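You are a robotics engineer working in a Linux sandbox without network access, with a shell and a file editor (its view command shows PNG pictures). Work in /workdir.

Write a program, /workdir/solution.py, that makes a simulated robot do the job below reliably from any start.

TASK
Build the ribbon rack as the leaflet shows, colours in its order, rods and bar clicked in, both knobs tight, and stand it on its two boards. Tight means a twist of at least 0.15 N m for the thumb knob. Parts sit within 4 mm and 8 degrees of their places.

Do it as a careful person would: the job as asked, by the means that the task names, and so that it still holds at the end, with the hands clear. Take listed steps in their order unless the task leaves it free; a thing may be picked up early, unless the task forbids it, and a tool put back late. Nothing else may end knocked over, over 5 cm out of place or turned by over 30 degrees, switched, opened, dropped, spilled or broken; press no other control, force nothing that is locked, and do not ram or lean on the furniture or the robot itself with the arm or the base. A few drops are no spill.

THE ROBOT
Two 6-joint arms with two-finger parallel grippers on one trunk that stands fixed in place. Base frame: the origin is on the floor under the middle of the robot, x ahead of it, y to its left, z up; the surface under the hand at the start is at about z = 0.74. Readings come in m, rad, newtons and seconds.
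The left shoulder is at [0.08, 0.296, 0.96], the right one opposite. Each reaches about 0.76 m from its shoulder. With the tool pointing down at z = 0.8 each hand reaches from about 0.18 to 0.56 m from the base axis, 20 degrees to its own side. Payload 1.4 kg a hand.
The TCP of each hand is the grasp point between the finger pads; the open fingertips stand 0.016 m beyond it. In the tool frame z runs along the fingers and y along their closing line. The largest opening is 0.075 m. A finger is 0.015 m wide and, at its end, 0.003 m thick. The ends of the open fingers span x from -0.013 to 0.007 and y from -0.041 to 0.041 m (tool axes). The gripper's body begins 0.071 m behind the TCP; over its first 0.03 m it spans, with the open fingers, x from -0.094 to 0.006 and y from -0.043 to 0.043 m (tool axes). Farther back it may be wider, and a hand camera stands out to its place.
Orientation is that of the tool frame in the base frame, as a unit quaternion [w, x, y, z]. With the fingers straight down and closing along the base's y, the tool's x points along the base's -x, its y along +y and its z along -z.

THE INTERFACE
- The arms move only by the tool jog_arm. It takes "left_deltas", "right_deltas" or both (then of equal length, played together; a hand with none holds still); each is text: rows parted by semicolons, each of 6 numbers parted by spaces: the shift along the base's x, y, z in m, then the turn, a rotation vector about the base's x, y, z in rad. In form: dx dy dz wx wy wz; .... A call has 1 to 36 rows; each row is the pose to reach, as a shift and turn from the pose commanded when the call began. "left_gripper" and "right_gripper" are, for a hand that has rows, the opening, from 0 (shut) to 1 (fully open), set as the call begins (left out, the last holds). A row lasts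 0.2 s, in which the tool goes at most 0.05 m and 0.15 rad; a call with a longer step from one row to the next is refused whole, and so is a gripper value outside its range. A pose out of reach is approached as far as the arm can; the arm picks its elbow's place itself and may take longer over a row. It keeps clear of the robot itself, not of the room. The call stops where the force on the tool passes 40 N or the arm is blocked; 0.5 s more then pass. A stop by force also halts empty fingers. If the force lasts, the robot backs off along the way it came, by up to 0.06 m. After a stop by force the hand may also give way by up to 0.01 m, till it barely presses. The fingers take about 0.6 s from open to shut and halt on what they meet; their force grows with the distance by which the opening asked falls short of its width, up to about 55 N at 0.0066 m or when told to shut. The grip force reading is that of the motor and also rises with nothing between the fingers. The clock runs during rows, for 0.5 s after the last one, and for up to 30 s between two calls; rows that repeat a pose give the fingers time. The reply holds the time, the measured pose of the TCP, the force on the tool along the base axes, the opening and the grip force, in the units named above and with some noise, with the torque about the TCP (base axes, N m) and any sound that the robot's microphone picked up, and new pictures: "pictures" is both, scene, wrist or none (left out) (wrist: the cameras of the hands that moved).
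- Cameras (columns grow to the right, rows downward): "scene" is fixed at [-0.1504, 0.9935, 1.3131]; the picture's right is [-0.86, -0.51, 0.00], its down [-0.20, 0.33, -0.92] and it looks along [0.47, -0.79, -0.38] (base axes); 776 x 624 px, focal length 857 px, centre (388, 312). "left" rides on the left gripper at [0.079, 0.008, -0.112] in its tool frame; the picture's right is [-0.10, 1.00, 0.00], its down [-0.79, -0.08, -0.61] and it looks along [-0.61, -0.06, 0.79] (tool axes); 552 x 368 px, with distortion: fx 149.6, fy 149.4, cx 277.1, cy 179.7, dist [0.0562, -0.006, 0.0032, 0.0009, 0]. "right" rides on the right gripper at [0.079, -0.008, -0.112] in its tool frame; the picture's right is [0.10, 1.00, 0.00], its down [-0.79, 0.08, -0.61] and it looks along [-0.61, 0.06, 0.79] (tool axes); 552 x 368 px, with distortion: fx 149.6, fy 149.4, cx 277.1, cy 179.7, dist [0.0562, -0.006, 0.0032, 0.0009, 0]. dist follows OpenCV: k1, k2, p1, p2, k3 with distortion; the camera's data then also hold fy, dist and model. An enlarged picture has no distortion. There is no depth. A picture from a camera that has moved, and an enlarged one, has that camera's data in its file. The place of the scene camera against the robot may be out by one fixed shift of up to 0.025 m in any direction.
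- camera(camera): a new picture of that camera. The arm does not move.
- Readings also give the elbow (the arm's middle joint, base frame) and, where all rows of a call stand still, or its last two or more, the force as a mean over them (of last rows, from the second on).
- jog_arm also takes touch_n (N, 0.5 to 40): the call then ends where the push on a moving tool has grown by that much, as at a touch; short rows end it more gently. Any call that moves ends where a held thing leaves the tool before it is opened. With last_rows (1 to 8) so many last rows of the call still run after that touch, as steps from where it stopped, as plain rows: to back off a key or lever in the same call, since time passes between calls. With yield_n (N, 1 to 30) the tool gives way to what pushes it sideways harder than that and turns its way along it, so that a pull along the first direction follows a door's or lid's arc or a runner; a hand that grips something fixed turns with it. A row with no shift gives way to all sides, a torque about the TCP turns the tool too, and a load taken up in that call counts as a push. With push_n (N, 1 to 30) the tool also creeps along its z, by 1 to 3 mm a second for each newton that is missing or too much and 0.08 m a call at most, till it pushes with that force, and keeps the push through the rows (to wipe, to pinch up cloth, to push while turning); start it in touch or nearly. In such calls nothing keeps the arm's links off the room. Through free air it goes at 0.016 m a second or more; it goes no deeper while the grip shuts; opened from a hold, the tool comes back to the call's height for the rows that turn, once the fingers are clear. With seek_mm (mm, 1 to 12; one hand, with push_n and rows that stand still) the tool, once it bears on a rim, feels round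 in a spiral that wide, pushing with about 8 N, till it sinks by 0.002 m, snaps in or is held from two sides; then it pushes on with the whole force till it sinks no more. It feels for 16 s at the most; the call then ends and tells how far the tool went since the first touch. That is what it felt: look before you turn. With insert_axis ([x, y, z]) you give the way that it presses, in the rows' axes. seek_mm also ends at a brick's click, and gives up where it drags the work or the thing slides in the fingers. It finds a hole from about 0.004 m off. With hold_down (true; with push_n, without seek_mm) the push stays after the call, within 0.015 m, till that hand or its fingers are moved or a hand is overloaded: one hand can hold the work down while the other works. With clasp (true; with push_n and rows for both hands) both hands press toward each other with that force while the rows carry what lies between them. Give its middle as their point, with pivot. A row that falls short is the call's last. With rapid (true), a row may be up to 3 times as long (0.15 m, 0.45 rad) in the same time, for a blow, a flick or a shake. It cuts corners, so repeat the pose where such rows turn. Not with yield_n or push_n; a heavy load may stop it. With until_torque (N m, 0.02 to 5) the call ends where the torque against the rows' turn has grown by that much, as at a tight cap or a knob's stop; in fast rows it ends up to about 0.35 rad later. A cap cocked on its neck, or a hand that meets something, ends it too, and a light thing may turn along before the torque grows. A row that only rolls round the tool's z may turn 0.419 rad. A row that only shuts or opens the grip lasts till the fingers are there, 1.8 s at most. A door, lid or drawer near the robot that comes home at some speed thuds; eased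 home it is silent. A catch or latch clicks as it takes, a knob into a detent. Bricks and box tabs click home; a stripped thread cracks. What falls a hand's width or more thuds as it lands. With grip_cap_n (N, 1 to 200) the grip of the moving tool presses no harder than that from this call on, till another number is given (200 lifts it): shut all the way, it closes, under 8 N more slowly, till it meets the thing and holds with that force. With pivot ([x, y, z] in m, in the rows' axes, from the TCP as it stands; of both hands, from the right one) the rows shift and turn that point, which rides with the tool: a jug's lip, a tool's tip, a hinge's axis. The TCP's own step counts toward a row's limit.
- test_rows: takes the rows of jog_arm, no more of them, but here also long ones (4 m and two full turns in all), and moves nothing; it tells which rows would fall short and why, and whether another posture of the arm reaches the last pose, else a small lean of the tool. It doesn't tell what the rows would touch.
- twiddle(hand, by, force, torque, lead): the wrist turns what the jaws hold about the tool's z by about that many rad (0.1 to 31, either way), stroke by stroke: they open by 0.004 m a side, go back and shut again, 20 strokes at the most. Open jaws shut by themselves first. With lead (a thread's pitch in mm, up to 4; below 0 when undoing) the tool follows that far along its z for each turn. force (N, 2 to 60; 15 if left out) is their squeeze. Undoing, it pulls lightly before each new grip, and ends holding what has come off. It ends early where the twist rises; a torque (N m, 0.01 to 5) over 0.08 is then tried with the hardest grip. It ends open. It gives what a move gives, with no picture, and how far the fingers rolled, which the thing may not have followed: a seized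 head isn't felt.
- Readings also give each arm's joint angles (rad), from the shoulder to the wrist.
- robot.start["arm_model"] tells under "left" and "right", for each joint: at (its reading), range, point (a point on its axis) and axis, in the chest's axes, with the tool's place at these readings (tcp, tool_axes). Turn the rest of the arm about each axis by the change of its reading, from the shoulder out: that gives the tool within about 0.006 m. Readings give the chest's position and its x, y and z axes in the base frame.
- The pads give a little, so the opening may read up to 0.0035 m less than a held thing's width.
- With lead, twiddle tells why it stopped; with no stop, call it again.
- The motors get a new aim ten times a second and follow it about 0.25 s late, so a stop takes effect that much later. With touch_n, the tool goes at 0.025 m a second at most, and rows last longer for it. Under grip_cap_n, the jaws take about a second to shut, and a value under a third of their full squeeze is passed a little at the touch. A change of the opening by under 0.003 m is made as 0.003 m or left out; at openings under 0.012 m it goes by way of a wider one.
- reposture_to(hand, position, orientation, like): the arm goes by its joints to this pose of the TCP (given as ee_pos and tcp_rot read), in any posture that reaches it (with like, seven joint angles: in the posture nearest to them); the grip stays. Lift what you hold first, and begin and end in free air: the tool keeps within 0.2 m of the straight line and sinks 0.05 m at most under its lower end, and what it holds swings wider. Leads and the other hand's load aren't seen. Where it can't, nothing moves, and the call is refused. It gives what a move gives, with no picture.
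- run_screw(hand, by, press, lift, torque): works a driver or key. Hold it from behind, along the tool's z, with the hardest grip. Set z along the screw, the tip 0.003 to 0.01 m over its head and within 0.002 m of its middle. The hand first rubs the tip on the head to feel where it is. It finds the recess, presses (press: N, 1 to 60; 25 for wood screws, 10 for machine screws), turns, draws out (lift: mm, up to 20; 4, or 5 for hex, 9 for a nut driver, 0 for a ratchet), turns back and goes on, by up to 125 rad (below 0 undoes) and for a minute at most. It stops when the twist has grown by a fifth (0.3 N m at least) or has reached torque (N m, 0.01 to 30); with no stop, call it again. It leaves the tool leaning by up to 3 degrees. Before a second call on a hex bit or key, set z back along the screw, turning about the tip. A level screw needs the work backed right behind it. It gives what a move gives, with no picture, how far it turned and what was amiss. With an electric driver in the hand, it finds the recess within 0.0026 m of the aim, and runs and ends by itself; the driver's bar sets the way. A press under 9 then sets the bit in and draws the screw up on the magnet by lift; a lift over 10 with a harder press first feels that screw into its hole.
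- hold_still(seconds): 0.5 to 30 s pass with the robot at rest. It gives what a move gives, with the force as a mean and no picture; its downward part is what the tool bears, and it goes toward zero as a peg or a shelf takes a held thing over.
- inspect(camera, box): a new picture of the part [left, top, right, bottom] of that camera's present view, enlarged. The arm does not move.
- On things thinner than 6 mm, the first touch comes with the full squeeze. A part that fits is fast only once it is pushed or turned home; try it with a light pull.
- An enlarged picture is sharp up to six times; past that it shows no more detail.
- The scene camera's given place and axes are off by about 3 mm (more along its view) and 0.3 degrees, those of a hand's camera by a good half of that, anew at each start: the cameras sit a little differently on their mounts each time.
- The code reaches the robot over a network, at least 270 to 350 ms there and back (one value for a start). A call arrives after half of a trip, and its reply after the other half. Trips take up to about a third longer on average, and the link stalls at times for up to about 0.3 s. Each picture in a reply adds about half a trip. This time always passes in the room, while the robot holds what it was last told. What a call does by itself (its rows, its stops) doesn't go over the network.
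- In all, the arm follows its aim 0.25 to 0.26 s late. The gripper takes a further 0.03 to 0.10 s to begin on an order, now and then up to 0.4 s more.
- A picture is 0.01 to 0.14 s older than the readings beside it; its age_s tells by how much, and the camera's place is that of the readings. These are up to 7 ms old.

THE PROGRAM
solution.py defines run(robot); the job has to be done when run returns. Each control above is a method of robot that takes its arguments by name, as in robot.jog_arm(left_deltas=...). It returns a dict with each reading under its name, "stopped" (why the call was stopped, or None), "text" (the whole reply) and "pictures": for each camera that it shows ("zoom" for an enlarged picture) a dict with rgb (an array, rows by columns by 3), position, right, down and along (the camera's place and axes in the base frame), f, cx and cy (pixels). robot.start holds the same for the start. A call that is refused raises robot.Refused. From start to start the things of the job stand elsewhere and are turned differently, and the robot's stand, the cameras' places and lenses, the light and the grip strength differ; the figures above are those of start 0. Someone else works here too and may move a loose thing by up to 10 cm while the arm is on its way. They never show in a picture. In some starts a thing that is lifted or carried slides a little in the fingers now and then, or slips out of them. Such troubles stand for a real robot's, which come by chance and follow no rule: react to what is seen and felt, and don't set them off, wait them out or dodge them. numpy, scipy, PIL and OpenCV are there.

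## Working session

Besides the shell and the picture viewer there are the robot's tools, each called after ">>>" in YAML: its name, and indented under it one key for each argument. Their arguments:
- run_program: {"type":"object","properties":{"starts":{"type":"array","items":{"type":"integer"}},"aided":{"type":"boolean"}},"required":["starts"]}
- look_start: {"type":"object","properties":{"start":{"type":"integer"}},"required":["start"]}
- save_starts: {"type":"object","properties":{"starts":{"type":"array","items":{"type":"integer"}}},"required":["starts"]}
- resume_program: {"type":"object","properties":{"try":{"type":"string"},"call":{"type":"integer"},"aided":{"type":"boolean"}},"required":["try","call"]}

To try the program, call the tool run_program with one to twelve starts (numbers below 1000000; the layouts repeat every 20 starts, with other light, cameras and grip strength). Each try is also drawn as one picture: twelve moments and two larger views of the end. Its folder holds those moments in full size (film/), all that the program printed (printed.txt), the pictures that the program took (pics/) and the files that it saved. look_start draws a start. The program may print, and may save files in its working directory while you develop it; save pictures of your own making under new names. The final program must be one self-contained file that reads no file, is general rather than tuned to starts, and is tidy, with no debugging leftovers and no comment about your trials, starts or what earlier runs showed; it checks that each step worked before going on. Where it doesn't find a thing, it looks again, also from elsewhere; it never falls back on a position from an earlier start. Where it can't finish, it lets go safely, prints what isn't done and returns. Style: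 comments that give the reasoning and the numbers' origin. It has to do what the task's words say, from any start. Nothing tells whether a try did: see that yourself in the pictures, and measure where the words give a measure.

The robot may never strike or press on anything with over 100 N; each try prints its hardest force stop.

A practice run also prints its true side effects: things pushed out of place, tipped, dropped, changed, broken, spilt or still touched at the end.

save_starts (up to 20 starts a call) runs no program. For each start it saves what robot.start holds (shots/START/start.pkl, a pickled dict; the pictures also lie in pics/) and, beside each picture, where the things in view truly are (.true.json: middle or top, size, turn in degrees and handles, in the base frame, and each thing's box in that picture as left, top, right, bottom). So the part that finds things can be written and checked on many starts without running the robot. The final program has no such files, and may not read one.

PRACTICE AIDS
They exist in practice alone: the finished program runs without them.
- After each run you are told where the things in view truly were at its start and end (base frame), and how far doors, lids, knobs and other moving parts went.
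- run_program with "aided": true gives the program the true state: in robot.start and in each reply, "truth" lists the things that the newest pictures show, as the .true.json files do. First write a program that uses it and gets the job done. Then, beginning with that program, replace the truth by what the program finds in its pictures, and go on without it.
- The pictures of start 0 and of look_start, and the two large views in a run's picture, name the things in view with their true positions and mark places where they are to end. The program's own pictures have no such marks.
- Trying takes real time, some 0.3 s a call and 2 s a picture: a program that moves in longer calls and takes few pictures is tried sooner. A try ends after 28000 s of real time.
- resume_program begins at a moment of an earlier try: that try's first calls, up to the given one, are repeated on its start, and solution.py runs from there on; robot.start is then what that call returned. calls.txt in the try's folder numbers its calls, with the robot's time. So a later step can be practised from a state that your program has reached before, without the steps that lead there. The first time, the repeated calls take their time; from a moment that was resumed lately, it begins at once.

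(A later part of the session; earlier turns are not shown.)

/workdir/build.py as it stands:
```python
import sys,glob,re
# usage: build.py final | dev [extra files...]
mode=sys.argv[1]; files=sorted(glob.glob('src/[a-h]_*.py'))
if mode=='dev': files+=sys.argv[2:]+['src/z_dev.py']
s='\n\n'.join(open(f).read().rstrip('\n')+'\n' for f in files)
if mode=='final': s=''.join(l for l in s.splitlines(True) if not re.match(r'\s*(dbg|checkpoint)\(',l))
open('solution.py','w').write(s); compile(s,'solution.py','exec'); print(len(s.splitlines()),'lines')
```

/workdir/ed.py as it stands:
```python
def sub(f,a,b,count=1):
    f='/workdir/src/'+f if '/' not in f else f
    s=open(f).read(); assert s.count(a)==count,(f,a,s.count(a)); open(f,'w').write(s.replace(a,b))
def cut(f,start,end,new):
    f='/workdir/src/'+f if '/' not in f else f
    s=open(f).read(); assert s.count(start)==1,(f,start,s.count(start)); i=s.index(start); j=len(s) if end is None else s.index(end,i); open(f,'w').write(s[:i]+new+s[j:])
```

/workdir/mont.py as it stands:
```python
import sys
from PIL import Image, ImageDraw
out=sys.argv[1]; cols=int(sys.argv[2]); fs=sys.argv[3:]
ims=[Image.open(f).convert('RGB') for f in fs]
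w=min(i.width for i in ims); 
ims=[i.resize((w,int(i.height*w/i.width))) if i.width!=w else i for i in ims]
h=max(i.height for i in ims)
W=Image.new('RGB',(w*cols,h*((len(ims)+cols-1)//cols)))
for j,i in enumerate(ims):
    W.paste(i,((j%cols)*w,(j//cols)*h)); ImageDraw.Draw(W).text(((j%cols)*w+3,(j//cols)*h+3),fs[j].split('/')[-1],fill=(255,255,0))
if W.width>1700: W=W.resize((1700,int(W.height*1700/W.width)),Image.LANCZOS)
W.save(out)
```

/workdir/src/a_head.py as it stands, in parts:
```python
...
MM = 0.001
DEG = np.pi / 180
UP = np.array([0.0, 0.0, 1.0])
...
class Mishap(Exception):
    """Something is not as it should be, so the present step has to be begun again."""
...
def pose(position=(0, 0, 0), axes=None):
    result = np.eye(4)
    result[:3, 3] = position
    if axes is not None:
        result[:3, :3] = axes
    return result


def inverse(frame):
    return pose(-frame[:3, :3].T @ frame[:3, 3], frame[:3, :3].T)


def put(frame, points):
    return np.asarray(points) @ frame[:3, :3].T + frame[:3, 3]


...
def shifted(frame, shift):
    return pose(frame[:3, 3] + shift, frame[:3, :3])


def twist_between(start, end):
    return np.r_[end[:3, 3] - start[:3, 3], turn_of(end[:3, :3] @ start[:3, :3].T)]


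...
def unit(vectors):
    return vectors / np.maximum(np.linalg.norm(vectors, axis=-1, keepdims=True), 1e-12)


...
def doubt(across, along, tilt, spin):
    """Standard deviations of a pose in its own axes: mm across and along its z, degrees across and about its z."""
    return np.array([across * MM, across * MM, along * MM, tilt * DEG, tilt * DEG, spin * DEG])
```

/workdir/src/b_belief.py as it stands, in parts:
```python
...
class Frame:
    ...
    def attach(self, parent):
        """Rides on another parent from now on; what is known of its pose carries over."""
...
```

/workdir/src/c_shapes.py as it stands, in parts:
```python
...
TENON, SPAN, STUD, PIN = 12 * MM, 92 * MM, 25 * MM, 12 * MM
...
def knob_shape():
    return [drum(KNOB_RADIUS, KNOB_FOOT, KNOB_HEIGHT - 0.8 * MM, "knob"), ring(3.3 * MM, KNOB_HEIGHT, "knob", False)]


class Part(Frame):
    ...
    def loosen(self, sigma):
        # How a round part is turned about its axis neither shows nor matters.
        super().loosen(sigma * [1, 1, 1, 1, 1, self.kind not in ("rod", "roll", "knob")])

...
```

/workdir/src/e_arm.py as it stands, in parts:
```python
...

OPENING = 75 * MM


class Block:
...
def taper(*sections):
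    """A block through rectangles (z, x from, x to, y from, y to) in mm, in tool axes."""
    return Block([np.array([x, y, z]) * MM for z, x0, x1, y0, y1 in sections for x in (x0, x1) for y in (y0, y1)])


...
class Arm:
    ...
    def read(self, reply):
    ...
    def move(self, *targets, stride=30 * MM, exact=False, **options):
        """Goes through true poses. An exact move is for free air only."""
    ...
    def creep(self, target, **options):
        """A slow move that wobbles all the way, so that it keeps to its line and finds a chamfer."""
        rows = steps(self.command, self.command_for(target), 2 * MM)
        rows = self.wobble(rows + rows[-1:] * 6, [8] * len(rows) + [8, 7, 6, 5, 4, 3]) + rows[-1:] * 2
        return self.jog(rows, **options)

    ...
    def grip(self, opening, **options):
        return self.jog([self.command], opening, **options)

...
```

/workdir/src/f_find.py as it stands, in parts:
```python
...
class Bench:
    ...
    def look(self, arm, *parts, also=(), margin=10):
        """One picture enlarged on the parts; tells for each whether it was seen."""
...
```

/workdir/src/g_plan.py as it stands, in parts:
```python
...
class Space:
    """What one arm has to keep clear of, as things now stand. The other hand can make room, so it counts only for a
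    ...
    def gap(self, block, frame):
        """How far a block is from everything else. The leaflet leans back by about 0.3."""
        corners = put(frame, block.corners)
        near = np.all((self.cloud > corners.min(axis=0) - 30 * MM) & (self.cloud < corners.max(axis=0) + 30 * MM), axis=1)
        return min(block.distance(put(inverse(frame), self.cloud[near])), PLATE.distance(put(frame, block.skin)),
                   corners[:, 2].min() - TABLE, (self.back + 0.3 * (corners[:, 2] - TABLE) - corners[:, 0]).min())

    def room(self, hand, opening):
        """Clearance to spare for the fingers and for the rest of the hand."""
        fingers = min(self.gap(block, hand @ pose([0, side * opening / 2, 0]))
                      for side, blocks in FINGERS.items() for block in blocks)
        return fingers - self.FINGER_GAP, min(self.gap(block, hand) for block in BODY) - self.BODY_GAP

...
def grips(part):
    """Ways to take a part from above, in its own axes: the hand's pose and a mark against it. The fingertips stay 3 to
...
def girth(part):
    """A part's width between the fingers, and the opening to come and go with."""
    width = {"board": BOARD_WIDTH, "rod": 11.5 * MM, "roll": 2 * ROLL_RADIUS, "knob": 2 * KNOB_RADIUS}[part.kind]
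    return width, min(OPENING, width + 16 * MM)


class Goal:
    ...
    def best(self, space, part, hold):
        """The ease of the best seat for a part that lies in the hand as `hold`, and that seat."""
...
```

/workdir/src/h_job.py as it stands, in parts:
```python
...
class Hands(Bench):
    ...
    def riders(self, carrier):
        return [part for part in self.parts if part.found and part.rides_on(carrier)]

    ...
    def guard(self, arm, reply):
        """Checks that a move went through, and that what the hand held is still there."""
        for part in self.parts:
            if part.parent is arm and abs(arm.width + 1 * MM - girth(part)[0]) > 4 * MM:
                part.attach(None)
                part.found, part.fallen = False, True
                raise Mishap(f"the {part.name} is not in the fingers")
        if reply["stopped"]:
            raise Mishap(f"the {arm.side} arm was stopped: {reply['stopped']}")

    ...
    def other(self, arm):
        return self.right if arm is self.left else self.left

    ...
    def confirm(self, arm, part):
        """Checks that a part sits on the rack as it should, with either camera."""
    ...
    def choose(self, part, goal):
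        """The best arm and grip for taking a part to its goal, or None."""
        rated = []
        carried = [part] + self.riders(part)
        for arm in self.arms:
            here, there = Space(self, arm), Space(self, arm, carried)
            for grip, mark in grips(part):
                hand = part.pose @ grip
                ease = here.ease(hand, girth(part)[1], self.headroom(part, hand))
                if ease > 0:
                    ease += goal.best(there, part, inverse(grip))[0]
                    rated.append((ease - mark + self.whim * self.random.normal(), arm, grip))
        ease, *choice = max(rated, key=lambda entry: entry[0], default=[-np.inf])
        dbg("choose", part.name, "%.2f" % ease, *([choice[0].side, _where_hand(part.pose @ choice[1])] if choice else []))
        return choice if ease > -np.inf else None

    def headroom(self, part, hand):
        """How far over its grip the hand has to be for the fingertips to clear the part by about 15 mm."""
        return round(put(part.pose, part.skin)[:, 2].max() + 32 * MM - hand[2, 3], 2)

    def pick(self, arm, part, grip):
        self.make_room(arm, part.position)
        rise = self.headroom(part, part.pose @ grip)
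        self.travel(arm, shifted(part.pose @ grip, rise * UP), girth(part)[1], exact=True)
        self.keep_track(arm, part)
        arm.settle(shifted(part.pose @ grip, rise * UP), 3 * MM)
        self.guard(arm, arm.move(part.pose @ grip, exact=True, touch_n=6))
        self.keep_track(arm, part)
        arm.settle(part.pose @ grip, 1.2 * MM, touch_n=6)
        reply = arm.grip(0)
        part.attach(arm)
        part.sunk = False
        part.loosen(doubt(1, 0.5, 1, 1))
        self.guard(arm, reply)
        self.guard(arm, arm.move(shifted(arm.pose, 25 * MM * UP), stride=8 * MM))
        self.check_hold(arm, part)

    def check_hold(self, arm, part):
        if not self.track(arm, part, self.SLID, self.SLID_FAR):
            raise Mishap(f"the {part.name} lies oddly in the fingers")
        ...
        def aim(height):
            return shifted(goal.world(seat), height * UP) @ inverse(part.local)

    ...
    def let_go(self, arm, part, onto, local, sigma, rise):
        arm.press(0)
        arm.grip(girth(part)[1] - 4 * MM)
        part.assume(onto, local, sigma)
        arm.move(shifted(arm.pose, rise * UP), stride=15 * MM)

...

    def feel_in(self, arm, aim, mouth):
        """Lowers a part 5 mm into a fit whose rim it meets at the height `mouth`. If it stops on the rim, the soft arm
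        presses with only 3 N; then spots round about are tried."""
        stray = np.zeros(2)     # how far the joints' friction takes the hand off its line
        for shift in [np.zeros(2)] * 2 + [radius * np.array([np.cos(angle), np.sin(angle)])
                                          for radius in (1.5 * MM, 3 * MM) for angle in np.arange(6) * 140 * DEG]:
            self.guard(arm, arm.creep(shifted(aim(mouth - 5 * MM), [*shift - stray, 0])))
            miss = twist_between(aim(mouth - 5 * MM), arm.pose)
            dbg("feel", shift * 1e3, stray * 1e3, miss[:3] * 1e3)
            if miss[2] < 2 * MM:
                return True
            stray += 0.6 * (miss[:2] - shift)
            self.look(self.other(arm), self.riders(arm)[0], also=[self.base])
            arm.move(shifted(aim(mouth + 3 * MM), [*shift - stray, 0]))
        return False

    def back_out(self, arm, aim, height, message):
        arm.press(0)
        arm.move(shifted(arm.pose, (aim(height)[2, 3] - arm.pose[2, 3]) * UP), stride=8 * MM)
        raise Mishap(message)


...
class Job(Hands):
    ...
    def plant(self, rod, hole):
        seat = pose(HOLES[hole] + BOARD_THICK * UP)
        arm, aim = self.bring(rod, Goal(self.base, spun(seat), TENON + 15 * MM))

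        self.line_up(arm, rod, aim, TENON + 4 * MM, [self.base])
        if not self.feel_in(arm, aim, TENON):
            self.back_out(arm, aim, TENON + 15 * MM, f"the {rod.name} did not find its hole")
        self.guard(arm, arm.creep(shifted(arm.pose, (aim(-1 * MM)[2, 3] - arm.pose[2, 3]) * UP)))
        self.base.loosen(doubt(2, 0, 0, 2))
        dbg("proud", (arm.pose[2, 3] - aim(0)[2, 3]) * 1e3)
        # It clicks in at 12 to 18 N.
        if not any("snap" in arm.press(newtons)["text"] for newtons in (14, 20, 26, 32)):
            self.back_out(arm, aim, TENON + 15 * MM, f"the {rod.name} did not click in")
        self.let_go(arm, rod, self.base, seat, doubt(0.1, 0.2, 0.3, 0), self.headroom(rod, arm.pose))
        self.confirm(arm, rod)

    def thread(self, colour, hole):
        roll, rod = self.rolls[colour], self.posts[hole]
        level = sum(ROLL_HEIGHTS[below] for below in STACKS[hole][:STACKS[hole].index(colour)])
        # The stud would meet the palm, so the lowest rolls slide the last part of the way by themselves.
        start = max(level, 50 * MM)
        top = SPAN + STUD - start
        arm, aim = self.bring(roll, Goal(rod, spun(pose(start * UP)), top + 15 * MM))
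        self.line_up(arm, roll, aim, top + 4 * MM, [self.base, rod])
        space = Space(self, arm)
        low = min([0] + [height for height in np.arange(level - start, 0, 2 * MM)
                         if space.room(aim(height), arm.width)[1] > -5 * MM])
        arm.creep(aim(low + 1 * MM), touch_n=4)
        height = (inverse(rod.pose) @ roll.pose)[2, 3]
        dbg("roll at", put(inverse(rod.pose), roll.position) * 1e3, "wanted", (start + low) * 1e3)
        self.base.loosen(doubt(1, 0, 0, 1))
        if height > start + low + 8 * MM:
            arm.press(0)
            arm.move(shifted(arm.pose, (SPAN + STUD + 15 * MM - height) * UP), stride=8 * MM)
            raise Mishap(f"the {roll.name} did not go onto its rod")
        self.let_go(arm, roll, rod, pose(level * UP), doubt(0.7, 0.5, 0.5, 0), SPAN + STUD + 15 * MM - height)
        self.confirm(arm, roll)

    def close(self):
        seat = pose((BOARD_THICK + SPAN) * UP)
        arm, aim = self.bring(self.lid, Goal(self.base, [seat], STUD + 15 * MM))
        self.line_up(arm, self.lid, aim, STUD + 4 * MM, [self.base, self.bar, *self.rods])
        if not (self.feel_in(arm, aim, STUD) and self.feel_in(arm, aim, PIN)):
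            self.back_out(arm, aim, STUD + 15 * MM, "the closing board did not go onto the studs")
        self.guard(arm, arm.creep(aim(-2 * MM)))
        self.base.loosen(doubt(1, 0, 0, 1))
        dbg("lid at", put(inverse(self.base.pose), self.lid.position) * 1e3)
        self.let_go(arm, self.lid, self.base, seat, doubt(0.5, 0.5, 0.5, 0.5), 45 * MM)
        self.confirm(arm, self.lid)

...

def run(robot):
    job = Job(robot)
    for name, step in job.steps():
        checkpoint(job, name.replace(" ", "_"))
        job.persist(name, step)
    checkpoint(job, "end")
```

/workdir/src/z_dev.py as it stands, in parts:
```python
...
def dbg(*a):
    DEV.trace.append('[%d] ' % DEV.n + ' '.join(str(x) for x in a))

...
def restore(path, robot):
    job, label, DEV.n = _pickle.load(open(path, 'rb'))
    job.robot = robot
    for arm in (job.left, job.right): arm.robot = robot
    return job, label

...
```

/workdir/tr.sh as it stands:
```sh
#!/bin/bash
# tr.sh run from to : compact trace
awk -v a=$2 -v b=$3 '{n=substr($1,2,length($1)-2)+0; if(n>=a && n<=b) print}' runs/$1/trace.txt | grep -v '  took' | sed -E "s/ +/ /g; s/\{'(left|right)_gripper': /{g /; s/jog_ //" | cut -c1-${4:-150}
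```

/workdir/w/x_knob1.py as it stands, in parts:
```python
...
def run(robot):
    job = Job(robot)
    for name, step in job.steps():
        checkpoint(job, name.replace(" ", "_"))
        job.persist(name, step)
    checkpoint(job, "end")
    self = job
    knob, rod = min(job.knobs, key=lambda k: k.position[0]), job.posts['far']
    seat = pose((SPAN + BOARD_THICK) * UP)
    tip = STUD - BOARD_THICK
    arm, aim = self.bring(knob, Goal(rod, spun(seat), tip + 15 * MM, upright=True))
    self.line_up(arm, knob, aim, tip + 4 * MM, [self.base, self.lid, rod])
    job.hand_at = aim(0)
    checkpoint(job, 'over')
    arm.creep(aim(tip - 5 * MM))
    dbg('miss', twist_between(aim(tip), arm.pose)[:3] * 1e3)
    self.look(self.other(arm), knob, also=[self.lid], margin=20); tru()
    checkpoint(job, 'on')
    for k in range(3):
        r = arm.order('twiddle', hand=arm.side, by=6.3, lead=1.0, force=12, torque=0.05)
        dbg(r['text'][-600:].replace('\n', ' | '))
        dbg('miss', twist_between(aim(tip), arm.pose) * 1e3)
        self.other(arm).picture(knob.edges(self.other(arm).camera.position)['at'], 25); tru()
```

```bash
cd /workdir && ./tr.sh 018_start6 374 392 190; ./tr.sh 018_start0 394 408 150; ./tr.sh 018_start4 330 342 150
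```

```text
[374] match green roll q 0.91 n 232 s 1.3 mm [ 0.1 -0.2 -0.6] deg [-0.3 -0.1 0. ] f 902
[374] ===== putting_on_the_closing_board t 859 cpu 43
[374] choose closing board 5.17 right [ 277. -174. 765.] yaw -0 pitch -0
[375] ~ l 24r [-17. 464.7 60.3] 30.6° {g 1.0} -> [283.6 442.9 971. ] F [-0. 1. 0.] w 74.9 t867 
[376] ~ r 33r [ -42.6 124.4 -114.7] 93.6° {g 0.987} -> [ 286.2 -166.8 796.5] F [ 0. -0. 0.] w 74.9 t875 
[377] match closing board q 0.98 n 270 s 1.0 mm [-0.6 0.2 -0.4] deg [-0.2 0.1 0.2] f 318
[378] ~ r 14r [-0.4 0. -1.6] 0.3° -> [ 285.5 -168.2 794. ] F [ 0. -1. -0.] w 74.9 t879 
[379] ~ r 14r [ -0.2 0.9 -29.6] 0.2° {'touch_n': 6} -> [ 285.8 -166.9 765.1] F [ 0. 1. -0.] w 74.9 t884 
[380] match closing board q 0.98 n 282 s 0.7 mm [-0.1 0.2 -0.2] deg [-0.2 0. 0. ] f 282
[381] ~ r 1r [0. 0. 0.] 0.0° {g 0.0} -> [ 285.8 -166.8 765.1] F [-1. -0. 0.] w 57.1 t886 
[382] ~ r 7r [ 0.4 -0.1 25.2] 0.1° -> [ 287. -167.4 789.6] F [ 1. -0. 0.] w 0.0 t888 stopped in row 6 (right hand): the held thing left the tool; the commanded pose is now the measured one s
[382] MISHAP the closing board is not in the fingers
[382] find closing board
[383] ~ r 16r [ 23.6 -49. 203.4] 12.0° -> [ 308.8 -214.8 991.1] F [-1. 0. -0.] w 0.0 t892 
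[385] match closing board q 1.00 n 137 s 0.2 mm [-2.4 -0.2 1.1] deg [-0.4 0.7 0.3] f 378
[385] match closing board q 0.29 n 277 s 0.6 mm [-3. 0.6 1.1] deg [ 3.4 -1. 0.1] f 378
[385] choose closing board 5.52 right [ 276. -178. 766.] yaw -0 pitch -1
[386] ~ r 26r [ -25.4 45.5 -197.5] 12.8° {g 0.987} -> [ 285.2 -170.9 795.6] F [-0. 1. -0.] w 73.7 t900 
[387] match closing board q 1.00 n 267 s 1.8 mm [-1. 1.9 -0.7] deg [-0.1 -0.6 -0. ] f 317
[388] ~ r 15r [ -1.4 2.4 -30.4] 0.6° {'touch_n': 6} -> [ 283.9 -168.5 765.3] F [-1. -1. 0.] w 73.7 t906 
[389] match closing board q 0.97 n 274 s 0.8 mm [ 0.1 0.4 -0.4] deg [-0.1 -0.1 -0. ] f 283
[390] ~ r 1r [0. 0. 0.] 0.0° {g 0.0} -> [ 284.6 -168.4 765.5] F [ 0. 1. -0.] w 57.1 t908 
[391] ~ r 7r [ 1. -0.1 25.3] 0.1° -> [ 284.1 -169.2 787.5] F [ 1. 0. -2.] w 57.1 t910 
[392] match closing board q 0.98 n 252 s 3.6 mm [ 0.1 -0.4 -3.5] deg [-0.4 -0.4 -0.3] f 279
[394] ~ l 14r [0. 0.4 1.9] 0.3° {'touch_n': 4} -> [309.5 -3. 903.3] F [ 0. -0. -0.] w 50.3 t942 
[395] ~ l 36r [ -0.3 -0.7 -55.8] 0.1° {'touch_n': 4} -> [309.6 -4. 848.8] F [-0. -0. 0.] w 50.3 t950 
[395] roll at [ 0.32 0.34 67.09] wanted 64.0
[396] ~ l 4r [ 0.2 -0.3 1.2] 0.1° -> [309.4 -3.9 848.9] F [-0. -0. -1.] w 50.3 t952 
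[397] ~ l 1r [0. 0. 0.] 0.0° {g 0.853} -> [309.4 -3.9 849.7] F [ 0. -0. -1.] w 64.3 t953 
[398] ~ l 8r [ 0.5 0.9 65.7] 0.1° -> [310.4 -2.1 910.9] F [-0. -0. -0.] w 64.3 t956 
[399] match teal board q 0.67 n 173 s 0.6 mm [ 0.2 -0.2 -0.4] deg [-0.1 0. 0.1] f 370
[400] match green roll q 0.91 n 237 s 1.5 mm [ 0.2 0.7 -0.5] deg [-0.4 -0.2 0. ] f 902
[400] ===== putting_on_the_closing_board t 956 cpu 44
[400] choose closing board 5.64 right [ 386. -145. 764.] yaw 3 pitch 10
[401] ~ l 24r [-15.4 444.2 57.2] 29.6° {g 1.0} -> [293.5 439.9 971.1] F [ 1. -0. -0.] w 75.0 t963 
[402] ~ r 32r [ 60.3 124.5 -115.8] 89.6° {g 0.987} -> [ 381.6 -155. 793.5] F [-0. 0. -0.] w 74.8 t971 
[403] match closing board q 0.92 n 312 s 0.8 mm [-0.4 -0.1 -0.5] deg [-0.1 -0. -0.1] f 323
[404] ~ r 14r [ 0.1 -0.3 -1.4] 0.2° -> [ 382.5 -155. 792.4] F [-1. -0. 0.] w 74.8 t975 
[405] ~ r 15r [ -0.7 -0.5 -30.2] 0.2° {'touch_n': 6} -> [ 381.7 -155.6 762.5] F [-0. 0. 0.] w 74.8 t980 
[406] match closing board q 0.91 n 335 s 0.8 mm [ 0.1 0.5 -0.1] deg [-0.1 -0.1 0. ] f 303
[407] ~ r 1r [0. 0. 0.] 0.0° {g 0.0} -> [ 381.9 -155.2 762.5] F [0. 0. 0.] w 57.3 t983 
[408] ~ r 7r [ 0.4 0.6 25.1] 0.1° -> [ 378.6 -156.9 782.5] F [ 0. -0. -2.] w 57.3 t985 
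[330] match teal board q 0.52 n 369 s 0.6 mm [ 0.5 0. -0.5] deg [ 0.1 -0. 0.1] f 340
[331] match teal board q 0.52 n 330 s 0.8 mm [ 0.4 0. -0.6] deg [-0.4 -0. 0.1] f 305
[332] match teal board q 0.78 n 409 s 0.4 mm [ 0.1 -0.3 -0. ] deg [0. 0. 0.] f 791
[333] match green roll q 0.92 n 97 s 1.3 mm [ 0.4 0.3 -0.5] deg [-0.1 -0. -0. ] f 900
[333] ===== putting_on_the_closing_board t 762 cpu 41
[333] choose closing board 4.40 right [ 412. -126. 764.] yaw -5 pitch 10
[334] ~ l 24r [-24. 441.9 60.8] 45.4° {g 1.0} -> [269.8 435.2 973.2] F [-0. 0. -0.] w 74.4 t771 
[335] ~ r 34r [ 99.3 162.2 -116. ] 97.2° {g 0.987} -> [ 400.5 -132.2 793. ] F [0. 1. 0.] w 74.8 t779 
[336] match closing board q 1.00 n 222 s 0.5 mm [ 0.2 0.5 -0. ] deg [ 0. -0. -0.1] f 288
[337] ~ r 15r [ 0.3 -0. -31. ] 0.3° {'touch_n': 6} -> [ 401.5 -131.9 762.8] F [ 1. 0. -1.] w 74.8 t784 
[338] match closing board q 1.00 n 223 s 0.4 mm [ 0.3 0.1 -0. ] deg [-0.1 -0. -0. ] f 267
[339] ~ r 1r [0. 0. 0.] 0.0° {g 0.0} -> [ 401.7 -132.2 762.9] F [-1. 1. 0.] w 57.2 t787 
[340] ~ r 7r [ 0.6 -0.1 25.4] 0.1° -> [ 399.5 -132.9 783.7] F [ 1. 0. -2.] w 57.2 t789 
[341] match closing board q 1.00 n 199 s 0.4 mm [ 0.1 0.3 -0.1] deg [-0.1 -0. 0.4] f 263
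[342] ~ r 27r [-53.4 106.9 117.6] 5.2° -> [347.9 -25.7 902.7] F [-0. -0. 0.] w 57.2 t796 
```

```bash
cd /workdir && cat > w/e2.py <<'EOF'
import sys; sys.path.insert(0,'/workdir')
from ed import *
cut('h_job.py','''    def feel_in(self''','''    def back_out''','''    def feel_in(self, arm, part, aim, mouth):
        """Lowers a part 5 mm into a fit whose rim it meets at the height `mouth`. If it stops on the rim, the soft arm
        presses with only 3 N, but may drag the rack a little. So the rack is looked at anew, and after three misses
        spots round about are tried."""
        # Going down, the joints' friction takes the hand off its line, mostly outward.
        stray = 0.9 * MM * unit((arm.pose[:3, 3] - arm.points[0])[:2])
        for shift in [np.zeros(2)] * 3 + [radius * np.array([np.cos(angle), np.sin(angle)])
                                          for radius in (1.2 * MM, 2.4 * MM) for angle in np.arange(5) * 144 * DEG]:
            self.guard(arm, arm.creep(shifted(aim(mouth - 5 * MM), [*shift - stray, 0])))
            miss = twist_between(aim(mouth - 5 * MM), arm.pose)
            dbg("feel", part.name, shift * 1e3, stray * 1e3, miss[:3] * 1e3)
            if miss[2] < 2.3 * MM:
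                return True
            stray += 0.4 * (miss[:2] - shift)
            arm.move(shifted(aim(mouth + 3 * MM), [*shift - stray, 0]))
            self.base.loosen(doubt(1.5, 0, 0, 1))
            part.loosen(doubt(0.2, 0.2, 0.3, 0.2))
            self.look(self.other(arm), part, self.base)
        return False

''')
sub('h_job.py','self.feel_in(arm, aim, TENON)','self.feel_in(arm, rod, aim, TENON)')
sub('h_job.py','self.feel_in(arm, aim, STUD) and self.feel_in(arm, aim, PIN)','self.feel_in(arm, self.lid, aim, STUD) and self.feel_in(arm, self.lid, aim, PIN - 1 * MM)')
cut('h_job.py','''        space = Space(self, arm)
        low = min(''','''        self.confirm(arm, roll)''','''        # The bore passes the stud freely, but can catch on the rod's shoulder, 2 mm below its top.
        if not self.feel_in(arm, roll, aim, SPAN - 2 * MM - start):
            self.back_out(arm, aim, top + 15 * MM, f"the {roll.name} did not go onto its rod")
        space = Space(self, arm)
        low = min([0] + [height for height in np.arange(level - start, 0, 2 * MM)
                         if space.room(aim(height), arm.width)[1] > -5 * MM])
        self.guard(arm, arm.creep(aim(low)))
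        dbg("roll at", put(inverse(rod.pose), roll.position) * 1e3, "wanted", (start + low) * 1e3)
        self.base.loosen(doubt(1, 0, 0, 1))
        self.let_go(arm, roll, rod, pose(level * UP), doubt(0.7, 0.5, 0.5, 0), aim(top + 15 * MM)[2, 3] - arm.pose[2, 3])
''')
s=open('/workdir/w/x_knob1.py').read()
i=s.index('def run(robot):'); j=s.index('    self = job')
s=s[:i]+"""def run(robot):
    job, label = restore(_glob.glob('/workdir/runs/018_start4/ck*_end.pkl')[0], robot)
    for k in job.knobs: k.shape, k.paint, k.rough = knob_shape(), 'knob', 0.3 * MM
    for p in job.parts + job.trays + [job.left.tips]: p.rough = getattr(p, 'rough', 0)
"""+s[j:]
open('/workdir/w/x_knob1.py','w').write("import glob as _glob\n"+s)
EOF
python w/e2.py; python build.py dev w/x_knob1.py; ls runs/018_start4/ck*end*
```

```text
1667 lines
runs/018_start4/ck365_end.pkl
```

>>> resume_program:
  try: "018_start4"
  call: 365
  aided: true

```text
start 4: the program ran to its end; ended at 880 s after 18 calls; force stops 0; side effects: rack rod tray is still touched; rack knob0 is still touched; rack far is still touched; rack yellow is still touched; rack green is still touched; rack black is still touched; picture: runs/019_start4/film.png
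truly, at the start (base frame, m): rack end board middle [0.466, 0.024, 0.747], turned -104.0 degrees; closing board middle [0.364, -0.123, 0.751], turned -96.0 degrees; ribbon roll middle [0.346, 0.18, 0.753], turned -87.0 degrees; ribbon roll middle [0.505, 0.273, 0.755], turned -87.0 degrees; ribbon roll middle [0.26, 0.259, 0.756], turned -87.0 degrees; ribbon roll middle [0.428, 0.184, 0.757], turned -87.0 degrees; ribbon roll middle [0.342, 0.264, 0.757], turned -87.0 degrees; ribbon roll middle [0.264, 0.175, 0.756], turned -87.0 degrees; ribbon roll middle [0.423, 0.268, 0.755], turned -87.0 degrees; ribbon roll middle [0.51, 0.189, 0.753], turned -87.0 degrees; reel rod middle [0.506, -0.175, 0.81], turned -96.0 degrees; thumb knob middle [0.358, -0.264, 0.747], turned 175.0 degrees; reel rod middle [0.5, -0.229, 0.81], turned -96.0 degrees; thumb knob middle [0.551, -0.317, 0.747], turned -179.0 degrees; guide bar middle [0.511, -0.12, 0.804], turned -96.0 degrees; reel tray middle [0.385, 0.224, 0.745], turned -87.0 degrees
truly, at the end (base frame, m): rack end board middle [0.188, 0.091, 0.747], turned 0.0 degrees; closing board middle [0.189, 0.092, 0.853], turned 0.0 degrees; ribbon roll middle [0.184, 0.075, 0.763], turned -28.0 degrees; ribbon roll middle [0.184, 0.075, 0.783], turned -53.0 degrees; ribbon roll middle [0.186, 0.075, 0.806], turned 40.0 degrees; ribbon roll middle [0.186, 0.075, 0.831], turned -41.0 degrees; ribbon roll middle [0.184, 0.141, 0.767], turned -44.0 degrees; ribbon roll middle [0.186, 0.141, 0.792], turned -50.0 degrees; ribbon roll middle [0.185, 0.141, 0.815], turned -76.0 degrees; ribbon roll middle [0.186, 0.141, 0.835], turned -67.0 degrees; reel rod middle [0.185, 0.075, 0.807], turned 89.0 degrees; thumb knob middle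 [0.386, -0.009, 0.889], turned -87.0 degrees; reel rod middle [0.185, 0.141, 0.807], turned 75.0 degrees; thumb knob middle [0.551, -0.317, 0.747], turned -179.0 degrees; guide bar middle [0.185, 0.023, 0.8], turned 119.0 degrees; rod tray middle [0.29, 0.006, 0.849], turned 4.0 degrees
Traceback (most recent call last):
  File "solution.py", line 1660, in run
    _run(_Robot(robot))
    ~~~~^^^^^^^^^^^^^^^
  File "solution.py", line 1554, in run
    self.line_up(arm, knob, aim, tip + 4 * MM, [self.base, self.lid, rod])
    ~~~~~~~~~~~~^^^^^^^^^^^^^^^^^^^^^^^^^^^^^^^^^^^^^^^^^^^^^^^^^^^^^^^^^^
  File "solution.py", line 1405, in line_up
    raise Mishap("the rack is not where it was")
sol.Mishap: the rack is not where it was

calls 383 pics 12 cpu 4
```

```bash
cd /workdir && ./tr.sh 019_start4 365 383 150 | grep -v File; python mont.py w/m.png 3 runs/019_start4/v3{70,71,72,73,74}.jpg 2>/dev/null || python mont.py w/m.png 3 $(ls runs/019_start4/v*.jpg | head -4)
```

```text
[365] choose knob 5.08 right [ 367. -262. 763.] yaw -11 pitch 0
[366] ~ r 27r [ 6. -238.2 -119. ] 15.4° {g 0.552} -> [ 353.1 -261.4 796. ] F [-1. -0. -0.] w 41.2 t844 
[367] match knob q 1.00 n 145 s 1.2 mm [ 1.5 0.1 -0.8] deg [0.1 0.1 0. ] f 902
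[368] ~ r 14r [ 1.4 -1.4 -2.1] 0.3° -> [ 354.4 -263.1 793.2] F [ 0. -1. -0.] w 41.2 t848 
[369] ~ r 15r [ -0.1 -0.2 -30.4] 0.2° {'touch_n': 6} -> [ 354. -263.1 763.6] F [-1. 0. 0.] w 41.2 t853 
[370] match knob q 1.00 n 150 s 1.1 mm [ 0.4 -0.1 -0.8] deg [0.1 0.1 0. ] f 902
[371] ~ r 14r [ 0.4 -0.4 -1.4] 0.2° {'touch_n': 6} -> [ 354. -263.5 761.9] F [-0. 0. -1.] w 41.2 t857 
[372] ~ r 1r [0. 0. 0.] 0.0° {g 0.0} -> [ 353.5 -263.4 762.3] F [-1. -0. -0.] w 26.8 t863 
[373] ~ r 7r [-0.6 0.2 25.4] 0.1° -> [ 348.9 -265.9 781.7] F [ 0. -0. -3.] T [-0.2 0.09 0.04] w 26.8 t865 
[374] match knob q 0.91 n 129 s 1.4 mm [-0. -1.5 -0.2] deg [-1.1 0.7 0. ] f 902
[375] ~ r 35r [ 4.4 235.6 119.9] 102.0° -> [381.7 -26.7 904.8] F [ 3. 0. -3.] T [ 0.04 -0.46 -0.23] w 27.0 t874 
[376] match knob q 0.81 n 135 s 6.6 mm [ 1.1 -1.1 -1.7] deg [-0.3 -8.2 -0. ] f 902
[377] match knob q 0.81 n 136 s 1.2 mm [ 1.7 -1. -1.5] deg [ 0.1 -10.9 -0. ] f 892
[378] match teal board q 0.06 n 319 s 3.3 mm [-2.4 0.7 0. ] deg [-0. 0. -0.1] f 792
[379] match teal board q 0.13 n 290 s 3.5 mm [-4. 7.1 -0.4] deg [-0.3 -0.6 1.4] f 706
[380] match teal board q 0.12 n 240 s 5.5 mm [19.5 49.1 1.4] deg [ -0.3 -0.8 -10.4] f 558
[381] match teal board q 0.28 n 292 s 5.5 mm [ 7. 0.5 -0.6] deg [-0. -0.1 -0.4] f 558
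[382] match teal board q 0.23 n 268 s 5.5 mm [17.2 -0.1 -2.1] deg [-0. -0.1 1.6] f 528
[383] match teal board q 0.13 n 236 s 2.0 mm [16.2 -1.6 -1.1] deg [-0.1 0.5 2.6] f 468
[383] Traceback (most recent call last):
```

View /workdir/w/m.png

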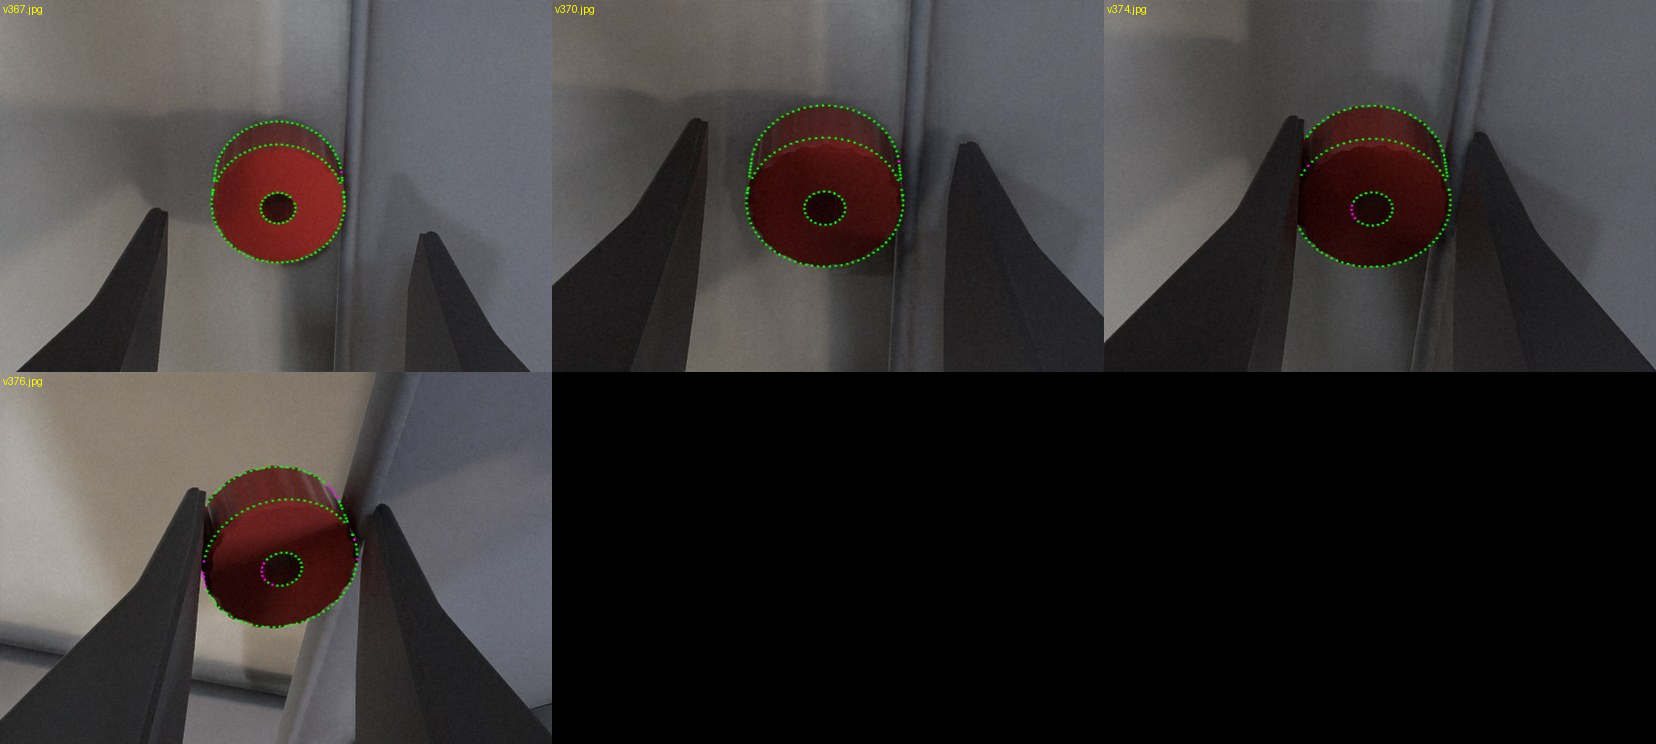

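```bash
cd /workdir && cat > w/e2.py <<'EOF'
import sys; sys.path.insert(0,'/workdir')
from ed import *
sub('h_job.py','''            for grip, mark in grips(part):
                hand = part.pose @ grip
                ease = here.ease(hand, girth(part)[1], self.headroom(part, hand))
                if ease > 0:
                    ease += goal.best(there, part, inverse(grip))[0]
''','''            for grip, mark in grips(part):
                hand = part.pose @ grip
                ease = here.ease(hand, girth(part)[1], self.headroom(part, hand))
                # Nothing else, such as a tray's rim, may come between the fingers.
                between = there.gap(jaws, hand)
                if ease > 0 and between > 0.5 * MM:
                    ease += min(between / (3 * MM), 1) + goal.best(there, part, inverse(grip))[0]
''')
sub('h_job.py','''        carried = [part] + self.riders(part)
        for arm in self.arms:
            here, there''','''        carried = [part] + self.riders(part)
        half = girth(part)[1] / MM / 2
        jaws = taper((17, -7, 5.5, -half, half), (-14, -28, 6, -half, half))
        for arm in self.arms:
            here, there''')
sub('h_job.py','''        reply = arm.grip(0)
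        part.attach(arm)
        part.sunk = False
        part.loosen(doubt(1, 0.5, 1, 1))
        self.guard(arm, reply)
''','''        arm.grip(0)
        if abs(arm.width + PAD_GIVE - girth(part)[0]) > 2 * MM:
            arm.grip(girth(part)[1])
            arm.move(shifted(arm.pose, rise * UP), stride=15 * MM)
            part.loosen(self.NUDGED)
            raise Mishap(f"the fingers did not close on the {part.name} alone")
        part.attach(arm)
        part.sunk = part.fallen = False
        part.loosen(doubt(1, 0.5, 1, 1))
''')
sub('h_job.py','''abs(arm.width + 1 * MM - girth(part)[0]) > 4 * MM:''','''arm.width + PAD_GIVE < girth(part)[0] - 4 * MM:''')
sub('e_arm.py','''OPENING = 75 * MM
''','''OPENING = 75 * MM
PAD_GIVE = 1.2 * MM     # the opening reads this much less than a held part's width
''')
EOF
python w/e2.py; python build.py dev w/x_knob1.py
```

```text
1676 lines
```

>>> resume_program:
  try: "018_start4"
  call: 365
  aided: true

```text
start 4: the program ran to its end; ended at 954 s after 27 calls; force stops 0; side effects: none; picture: runs/020_start4/film.png
truly, at the start (base frame, m): rack end board middle [0.466, 0.024, 0.747], turned -104.0 degrees; closing board middle [0.364, -0.123, 0.751], turned -96.0 degrees; ribbon roll middle [0.346, 0.18, 0.753], turned -87.0 degrees; ribbon roll middle [0.505, 0.273, 0.755], turned -87.0 degrees; ribbon roll middle [0.26, 0.259, 0.756], turned -87.0 degrees; ribbon roll middle [0.428, 0.184, 0.757], turned -87.0 degrees; ribbon roll middle [0.342, 0.264, 0.757], turned -87.0 degrees; ribbon roll middle [0.264, 0.175, 0.756], turned -87.0 degrees; ribbon roll middle [0.423, 0.268, 0.755], turned -87.0 degrees; ribbon roll middle [0.51, 0.189, 0.753], turned -87.0 degrees; reel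 rod middle [0.506, -0.175, 0.81], turned -96.0 degrees; thumb knob middle [0.358, -0.264, 0.747], turned 175.0 degrees; reel rod middle [0.5, -0.229, 0.81], turned -96.0 degrees; thumb knob middle [0.551, -0.317, 0.747], turned -179.0 degrees; guide bar middle [0.511, -0.12, 0.804], turned -96.0 degrees; reel tray middle [0.385, 0.224, 0.745], turned -87.0 degrees
truly, at the end (base frame, m): rack end board middle [0.301, -0.021, 0.747], turned -94.0 degrees; closing board middle [0.301, -0.021, 0.853], turned -94.0 degrees; ribbon roll middle [0.285, -0.017, 0.763], turned -111.0 degrees; ribbon roll middle [0.286, -0.017, 0.783], turned -131.0 degrees; ribbon roll middle [0.286, -0.017, 0.806], turned -36.0 degrees; ribbon roll middle [0.286, -0.017, 0.831], turned -116.0 degrees; ribbon roll middle [0.351, -0.022, 0.767], turned -120.0 degrees; ribbon roll middle [0.351, -0.022, 0.792], turned -111.0 degrees; ribbon roll middle [0.351, -0.022, 0.815], turned -138.0 degrees; ribbon roll middle [0.351, -0.022, 0.835], turned -130.0 degrees; reel rod middle [0.285, -0.017, 0.807], turned -4.0 degrees; thumb knob middle [0.351, -0.022, 0.871], turned -117.0 degrees; reel rod middle [0.351, -0.022, 0.807], turned -19.0 degrees; thumb knob middle [0.551, -0.317, 0.747], turned -179.0 degrees; guide bar middle [0.233, -0.014, 0.8], turned 25.0 degrees; reel tray middle [0.385, 0.224, 0.745], turned -87.0 degrees
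calls 392 pics 15 cpu 4
```

```bash
cd /workdir && ./tr.sh 020_start4 365 383 150; ./tr.sh 020_start4 384 393 700 | grep -v "end board\|closing"; python mont.py w/m.png 3 $(ls runs/020_start4/v*.jpg | tail -7)
```

```text
[365] choose knob 5.10 right [ 369. -264. 763.] yaw 79 pitch -0
[366] ~ r 32r [ 4.3 -245. -120.5] 79.4° {g 0.552} -> [ 351.3 -268. 794.1] F [0. 1. 0.] w 41.2 t845 
[367] match knob q 1.00 n 144 s 2.7 mm [ 3. -2.1 -1.4] deg [-0.2 -0.1 0. ] f 902
[368] ~ r 14r [ 3.1 -2.9 -2. ] 0.4° -> [ 354.3 -271.2 792.2] F [ 1. -0. 1.] w 41.2 t849 
[369] ~ r 15r [ -0.1 -0.1 -30.7] 0.2° {'touch_n': 6} -> [ 353.9 -271. 762. ] F [ 0. -0. 0.] w 41.2 t854 
[370] match knob q 0.99 n 150 s 1.2 mm [ 0.6 -0.8 -0.3] deg [-0.1 0.1 -0. ] f 902
[371] ~ r 14r [ 0.5 -0.6 -0.7] 0.3° {'touch_n': 6} -> [ 354.1 -271.8 761.3] F [0. 0. 0.] w 41.2 t858 
[372] ~ r 1r [0. 0. 0.] 0.0° {g 0.0} -> [ 354.6 -271.6 761.5] F [-0. 1. -0.] w 24.6 t859 
[373] ~ r 7r [ 0.4 0.2 25.4] 0.1° -> [ 354.3 -271.5 785.2] F [ 1. 0. -1.] w 24.6 t861 
[374] match knob q 0.99 n 117 s 0.5 mm [-0.4 -0.4 0.3] deg [-0.3 0. 0. ] f 902
[375] ~ r 29r [ 6.2 244.7 120.8] 27.0° -> [361.1 -26.8 906.7] F [-1. 0. 0.] w 24.6 t869 
[376] match knob q 0.65 n 117 s 0.2 mm [-0. -0.1 0.1] deg [ 0. -0.1 -0. ] f 898
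[377] match teal board q 0.87 n 327 s 2.7 mm [ 0.2 -0.5 0.1] deg [-0.1 -0.1 -0.6] f 800
[378] match teal board q 0.87 n 247 s 3.3 mm [-0.2 1.8 0.2] deg [ 0.8 -0.1 -0.3] f 524
[379] match knob q 0.79 n 41 s 4.5 mm [-0.4 1.3 -2.1] deg [1.4 0.6 0. ] f 844
[379] match teal board q 0.85 n 71 s 2.0 mm [-0.2 0.3 0. ] deg [-0. 0.1 -0.1] f 844
[379] match closing board q 0.99 n 269 s 1.8 mm [-0.5 -0. -0.1] deg [-0.1 -0.1 0. ] f 844
[379] match rod q 0.78 n 13 s 1.6 mm [ 0.2 -0. 0.1] deg [ 0. 0.1 -0. ] f 844
[380] ~ r 14r [-0.6 -1.3 -8.3] 1.1° {'touch_n': 4} -> [360.9 -28.2 899.4] F [-0. 0. -0.] w 24.6 t875 
[381] match knob q 0.86 n 84 s 1.2 mm [ 0.1 -0.1 0.1] deg [-0.4 0. -0. ] f 456
[381] match teal board q 0.87 n 221 s 1.6 mm [ 0.1 0.5 -0. ] deg [0.3 0.1 0. ] f 456
[381] match closing board q 0.91 n 404 s 4.0 mm [-0.4 -0.3 -0.2] deg [-0.4 -0.1 0.5] f 456
[381] match rod unseen 0
[382] match knob q 0.60 n 41 s 1.4 mm [-0. 0.2 -0.2] deg [ 0.4 -0. 0. ] f 835
[382] match teal board q 0.96 n 85 s 0.9 mm [ 0.1 -0. 0.1] deg [ 0. 0. -0.] f 835
[382] match closing board q 0.98 n 266 s 0.9 mm [-0.1 0. -0. ] deg [ 0.1 -0. 0. ] f 835
[382] match rod q 0.96 n 15 s 1.5 mm [ 0.1 -0.1 0.2] deg [ 0. 0. -0.] f 835
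[383] ~ r 14r [-0.2 -0. -0.5] 0.2° {'touch_n': 4} -> [360.3 -28.5 898.8] F [-0. 0. 0.] w 24.6 t880 
[384] match knob q 0.83 n 82 s 0.9 mm [-0. -0.1 0.1] deg [-0.2 -0. -0. ] f 459
[384] match teal board q 0.86 n 218 s 1.6 mm [ 0.3 0.1 -0. ] deg [ 0.1 0.1 -0.1] f 459
[384] match rod unseen 0
[384] ===== over t 880 cpu 3
[385] ~ r 13r [ 0.2 0. -9.3] 0.3° -> [360. -29. 886.9] F [-0. -1. -2.] w 24.6 t885 
[385] miss [-0.66 -0.86 -7.49]
[386] match knob q 0.40 n 46 s 0.7 mm [0.2 0.3 0.1] deg [0. 0.1 0. ] f 907
[386] TRUE {'name': 'thumb knob', 'centre': [0.358, -0.013, 0.871], 'yaw': -158.0, 'tilt': 0, 'foot_top_z': [0.864, 0.879]}
[386] TRUE {'name': 'thumb knob', 'centre': [0.551, -0.317, 0.747], 'yaw': -179.0, 'tilt': 0, 'foot_top_z': [0.74, 0.755]}
[386] ===== on t 885 cpu 3
[387] ~ twid r 1r [0. 0. 0.] 0.0° {'by': 6.3, 'lead': 1.0, 'force': 12, 'torque': 0.05} -> [356. -29.4 883.3] F [-1. 0. 1.] T [0.01 0.01 0.02] w 39.2 t924 the twist at the wrist rose to the torque asked for fingers rolled: 4.363 | strokes: 5 | stopped: the twist at the wrist rose to the torque asked for
[387] .1, 1.098, -1.555] | left_elbow: [0.0779, 0.3, 1.224] | right_ee_pos: [0.356, -0.0294, 0.8833] | right_tcp_rot: [0.027, 0.709, -0.705, -0.007] | right_wrist_force: [-1.3, 0.3, 0.7] | right_mean force: [0.07, 0.15, -0.07] | right_torque: [0.01, 0.01, 0.02] | right_gripper_width: 0.0392 | right_gripper_force: 0.0 | right_joint angles: [0.812, 0.724, 0.0, 1.23, 1.239, 1.557, -0.768] | right_elbow: [0.1941, -0.1589, 1.1581] | chest position: [0.0001, -0.0, 0.9599] | chest axes: [[1.0, 0.0, 0.0], [0.0, 1.0, 0.0], [0.0, 0.0, 1.0]] | fingers rolled: 4.363 | strokes: 5 | stopped: the twist at the wrist rose to the torque asked for
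[387] miss [ -4.36 -2.09 -11.11 18.57 -1.09 -189.6 ]
[388] TRUE {'name': 'thumb knob', 'centre': [0.355, -0.021, 0.871], 'yaw': -47.0, 'tilt': 0, 'foot_top_z': [0.863, 0.878]}
[388] TRUE {'name': 'thumb knob', 'centre': [0.551, -0.317, 0.747], 'yaw': -179.0, 'tilt': 0, 'foot_top_z': [0.74, 0.755]}
[389] ~ twid r 1r [0. 0. 0.] 0.0° {'by': 6.3, 'lead': 1.0, 'force': 12, 'torque': 0.05} -> [355.8 -27.7 884.1] F [ 0. 0. -0.] T [-0.02 0.02 -0.04] w 38.0 t939 the twist at the wrist rose to the torque asked for fingers rolled: 0.593 | strokes: 2 | stopped: the twist at the wrist rose to the torque asked for
[389] , 1.098, -1.555] | left_elbow: [0.0779, 0.3, 1.224] | right_ee_pos: [0.3558, -0.0277, 0.8841] | right_tcp_rot: [-0.025, -0.478, 0.878, -0.004] | right_wrist_force: [0.4, 0.1, -0.3] | right_mean force: [-0.03, -0.25, 0.08] | right_torque: [-0.02, 0.02, -0.04] | right_gripper_width: 0.038 | right_gripper_force: 0.1 | right_joint angles: [0.766, 0.78, 0.0, 1.133, 1.279, 1.566, -0.229] | right_elbow: [0.208, -0.157, 1.1482] | chest position: [0.0001, -0.0, 0.9599] | chest axes: [[1.0, 0.0, 0.0], [0.0, 1.0, 0.0], [0.0, 0.0, 1.0]] | fingers rolled: 0.593 | strokes: 2 | stopped: the twist at the wrist rose to the torque asked for
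[389] miss [ -4.62 -2.68 -10.91 23.03 -12.86 -769.1 ]
[390] TRUE {'name': 'thumb knob', 'centre': [0.351, -0.022, 0.871], 'yaw': -81.0, 'tilt': 0, 'foot_top_z': [0.863, 0.878]}
[390] TRUE {'name': 'thumb knob', 'centre': [0.551, -0.317, 0.747], 'yaw': -179.0, 'tilt': 0, 'foot_top_z': [0.74, 0.755]}
[391] ~ twid r 1r [0. 0. 0.] 0.0° {'by': 6.3, 'lead': 1.0, 'force': 12, 'torque': 0.05} -> [358.3 -28.2 884.1] F [ 0. -0. -0.] T [0.01 0. 0.04] w 38.0 t954 the twist at the wrist rose to the torque asked for fingers rolled: 0.611 | strokes: 2 | stopped: the twist at the wrist rose to the torque asked for
[391] 98, 1.098, -1.555] | left_elbow: [0.0779, 0.3, 1.224] | right_ee_pos: [0.3583, -0.0282, 0.8841] | right_tcp_rot: [-0.016, -0.195, 0.981, -0.015] | right_wrist_force: [0.0, -0.5, -0.4] | right_mean force: [0.14, 0.27, -0.28] | right_torque: [0.01, 0.0, 0.04] | right_gripper_width: 0.038 | right_gripper_force: 0.1 | right_joint angles: [0.709, 0.773, 0.0, 1.141, 1.267, 1.581, 0.316] | right_elbow: [0.215, -0.1668, 1.1491] | chest position: [0.0001, -0.0, 0.9599] | chest axes: [[1.0, 0.0, 0.0], [0.0, 1.0, 0.0], [0.0, 0.0, 1.0]] | fingers rolled: 0.611 | strokes: 2 | stopped: the twist at the wrist rose to the torque asked for
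[391] miss [ -2.76 -4.92 -10.81 31.92 -32.63 -1374.08]
[392] TRUE {'name': 'thumb knob', 'centre': [0.351, -0.022, 0.871], 'yaw': -117.0, 'tilt': 0, 'foot_top_z': [0.863, 0.878]}
[392] TRUE {'name': 'thumb knob', 'centre': [0.551, -0.317, 0.747], 'yaw': -179.0, 'tilt': 0, 'foot_top_z': [0.74, 0.755]}
```

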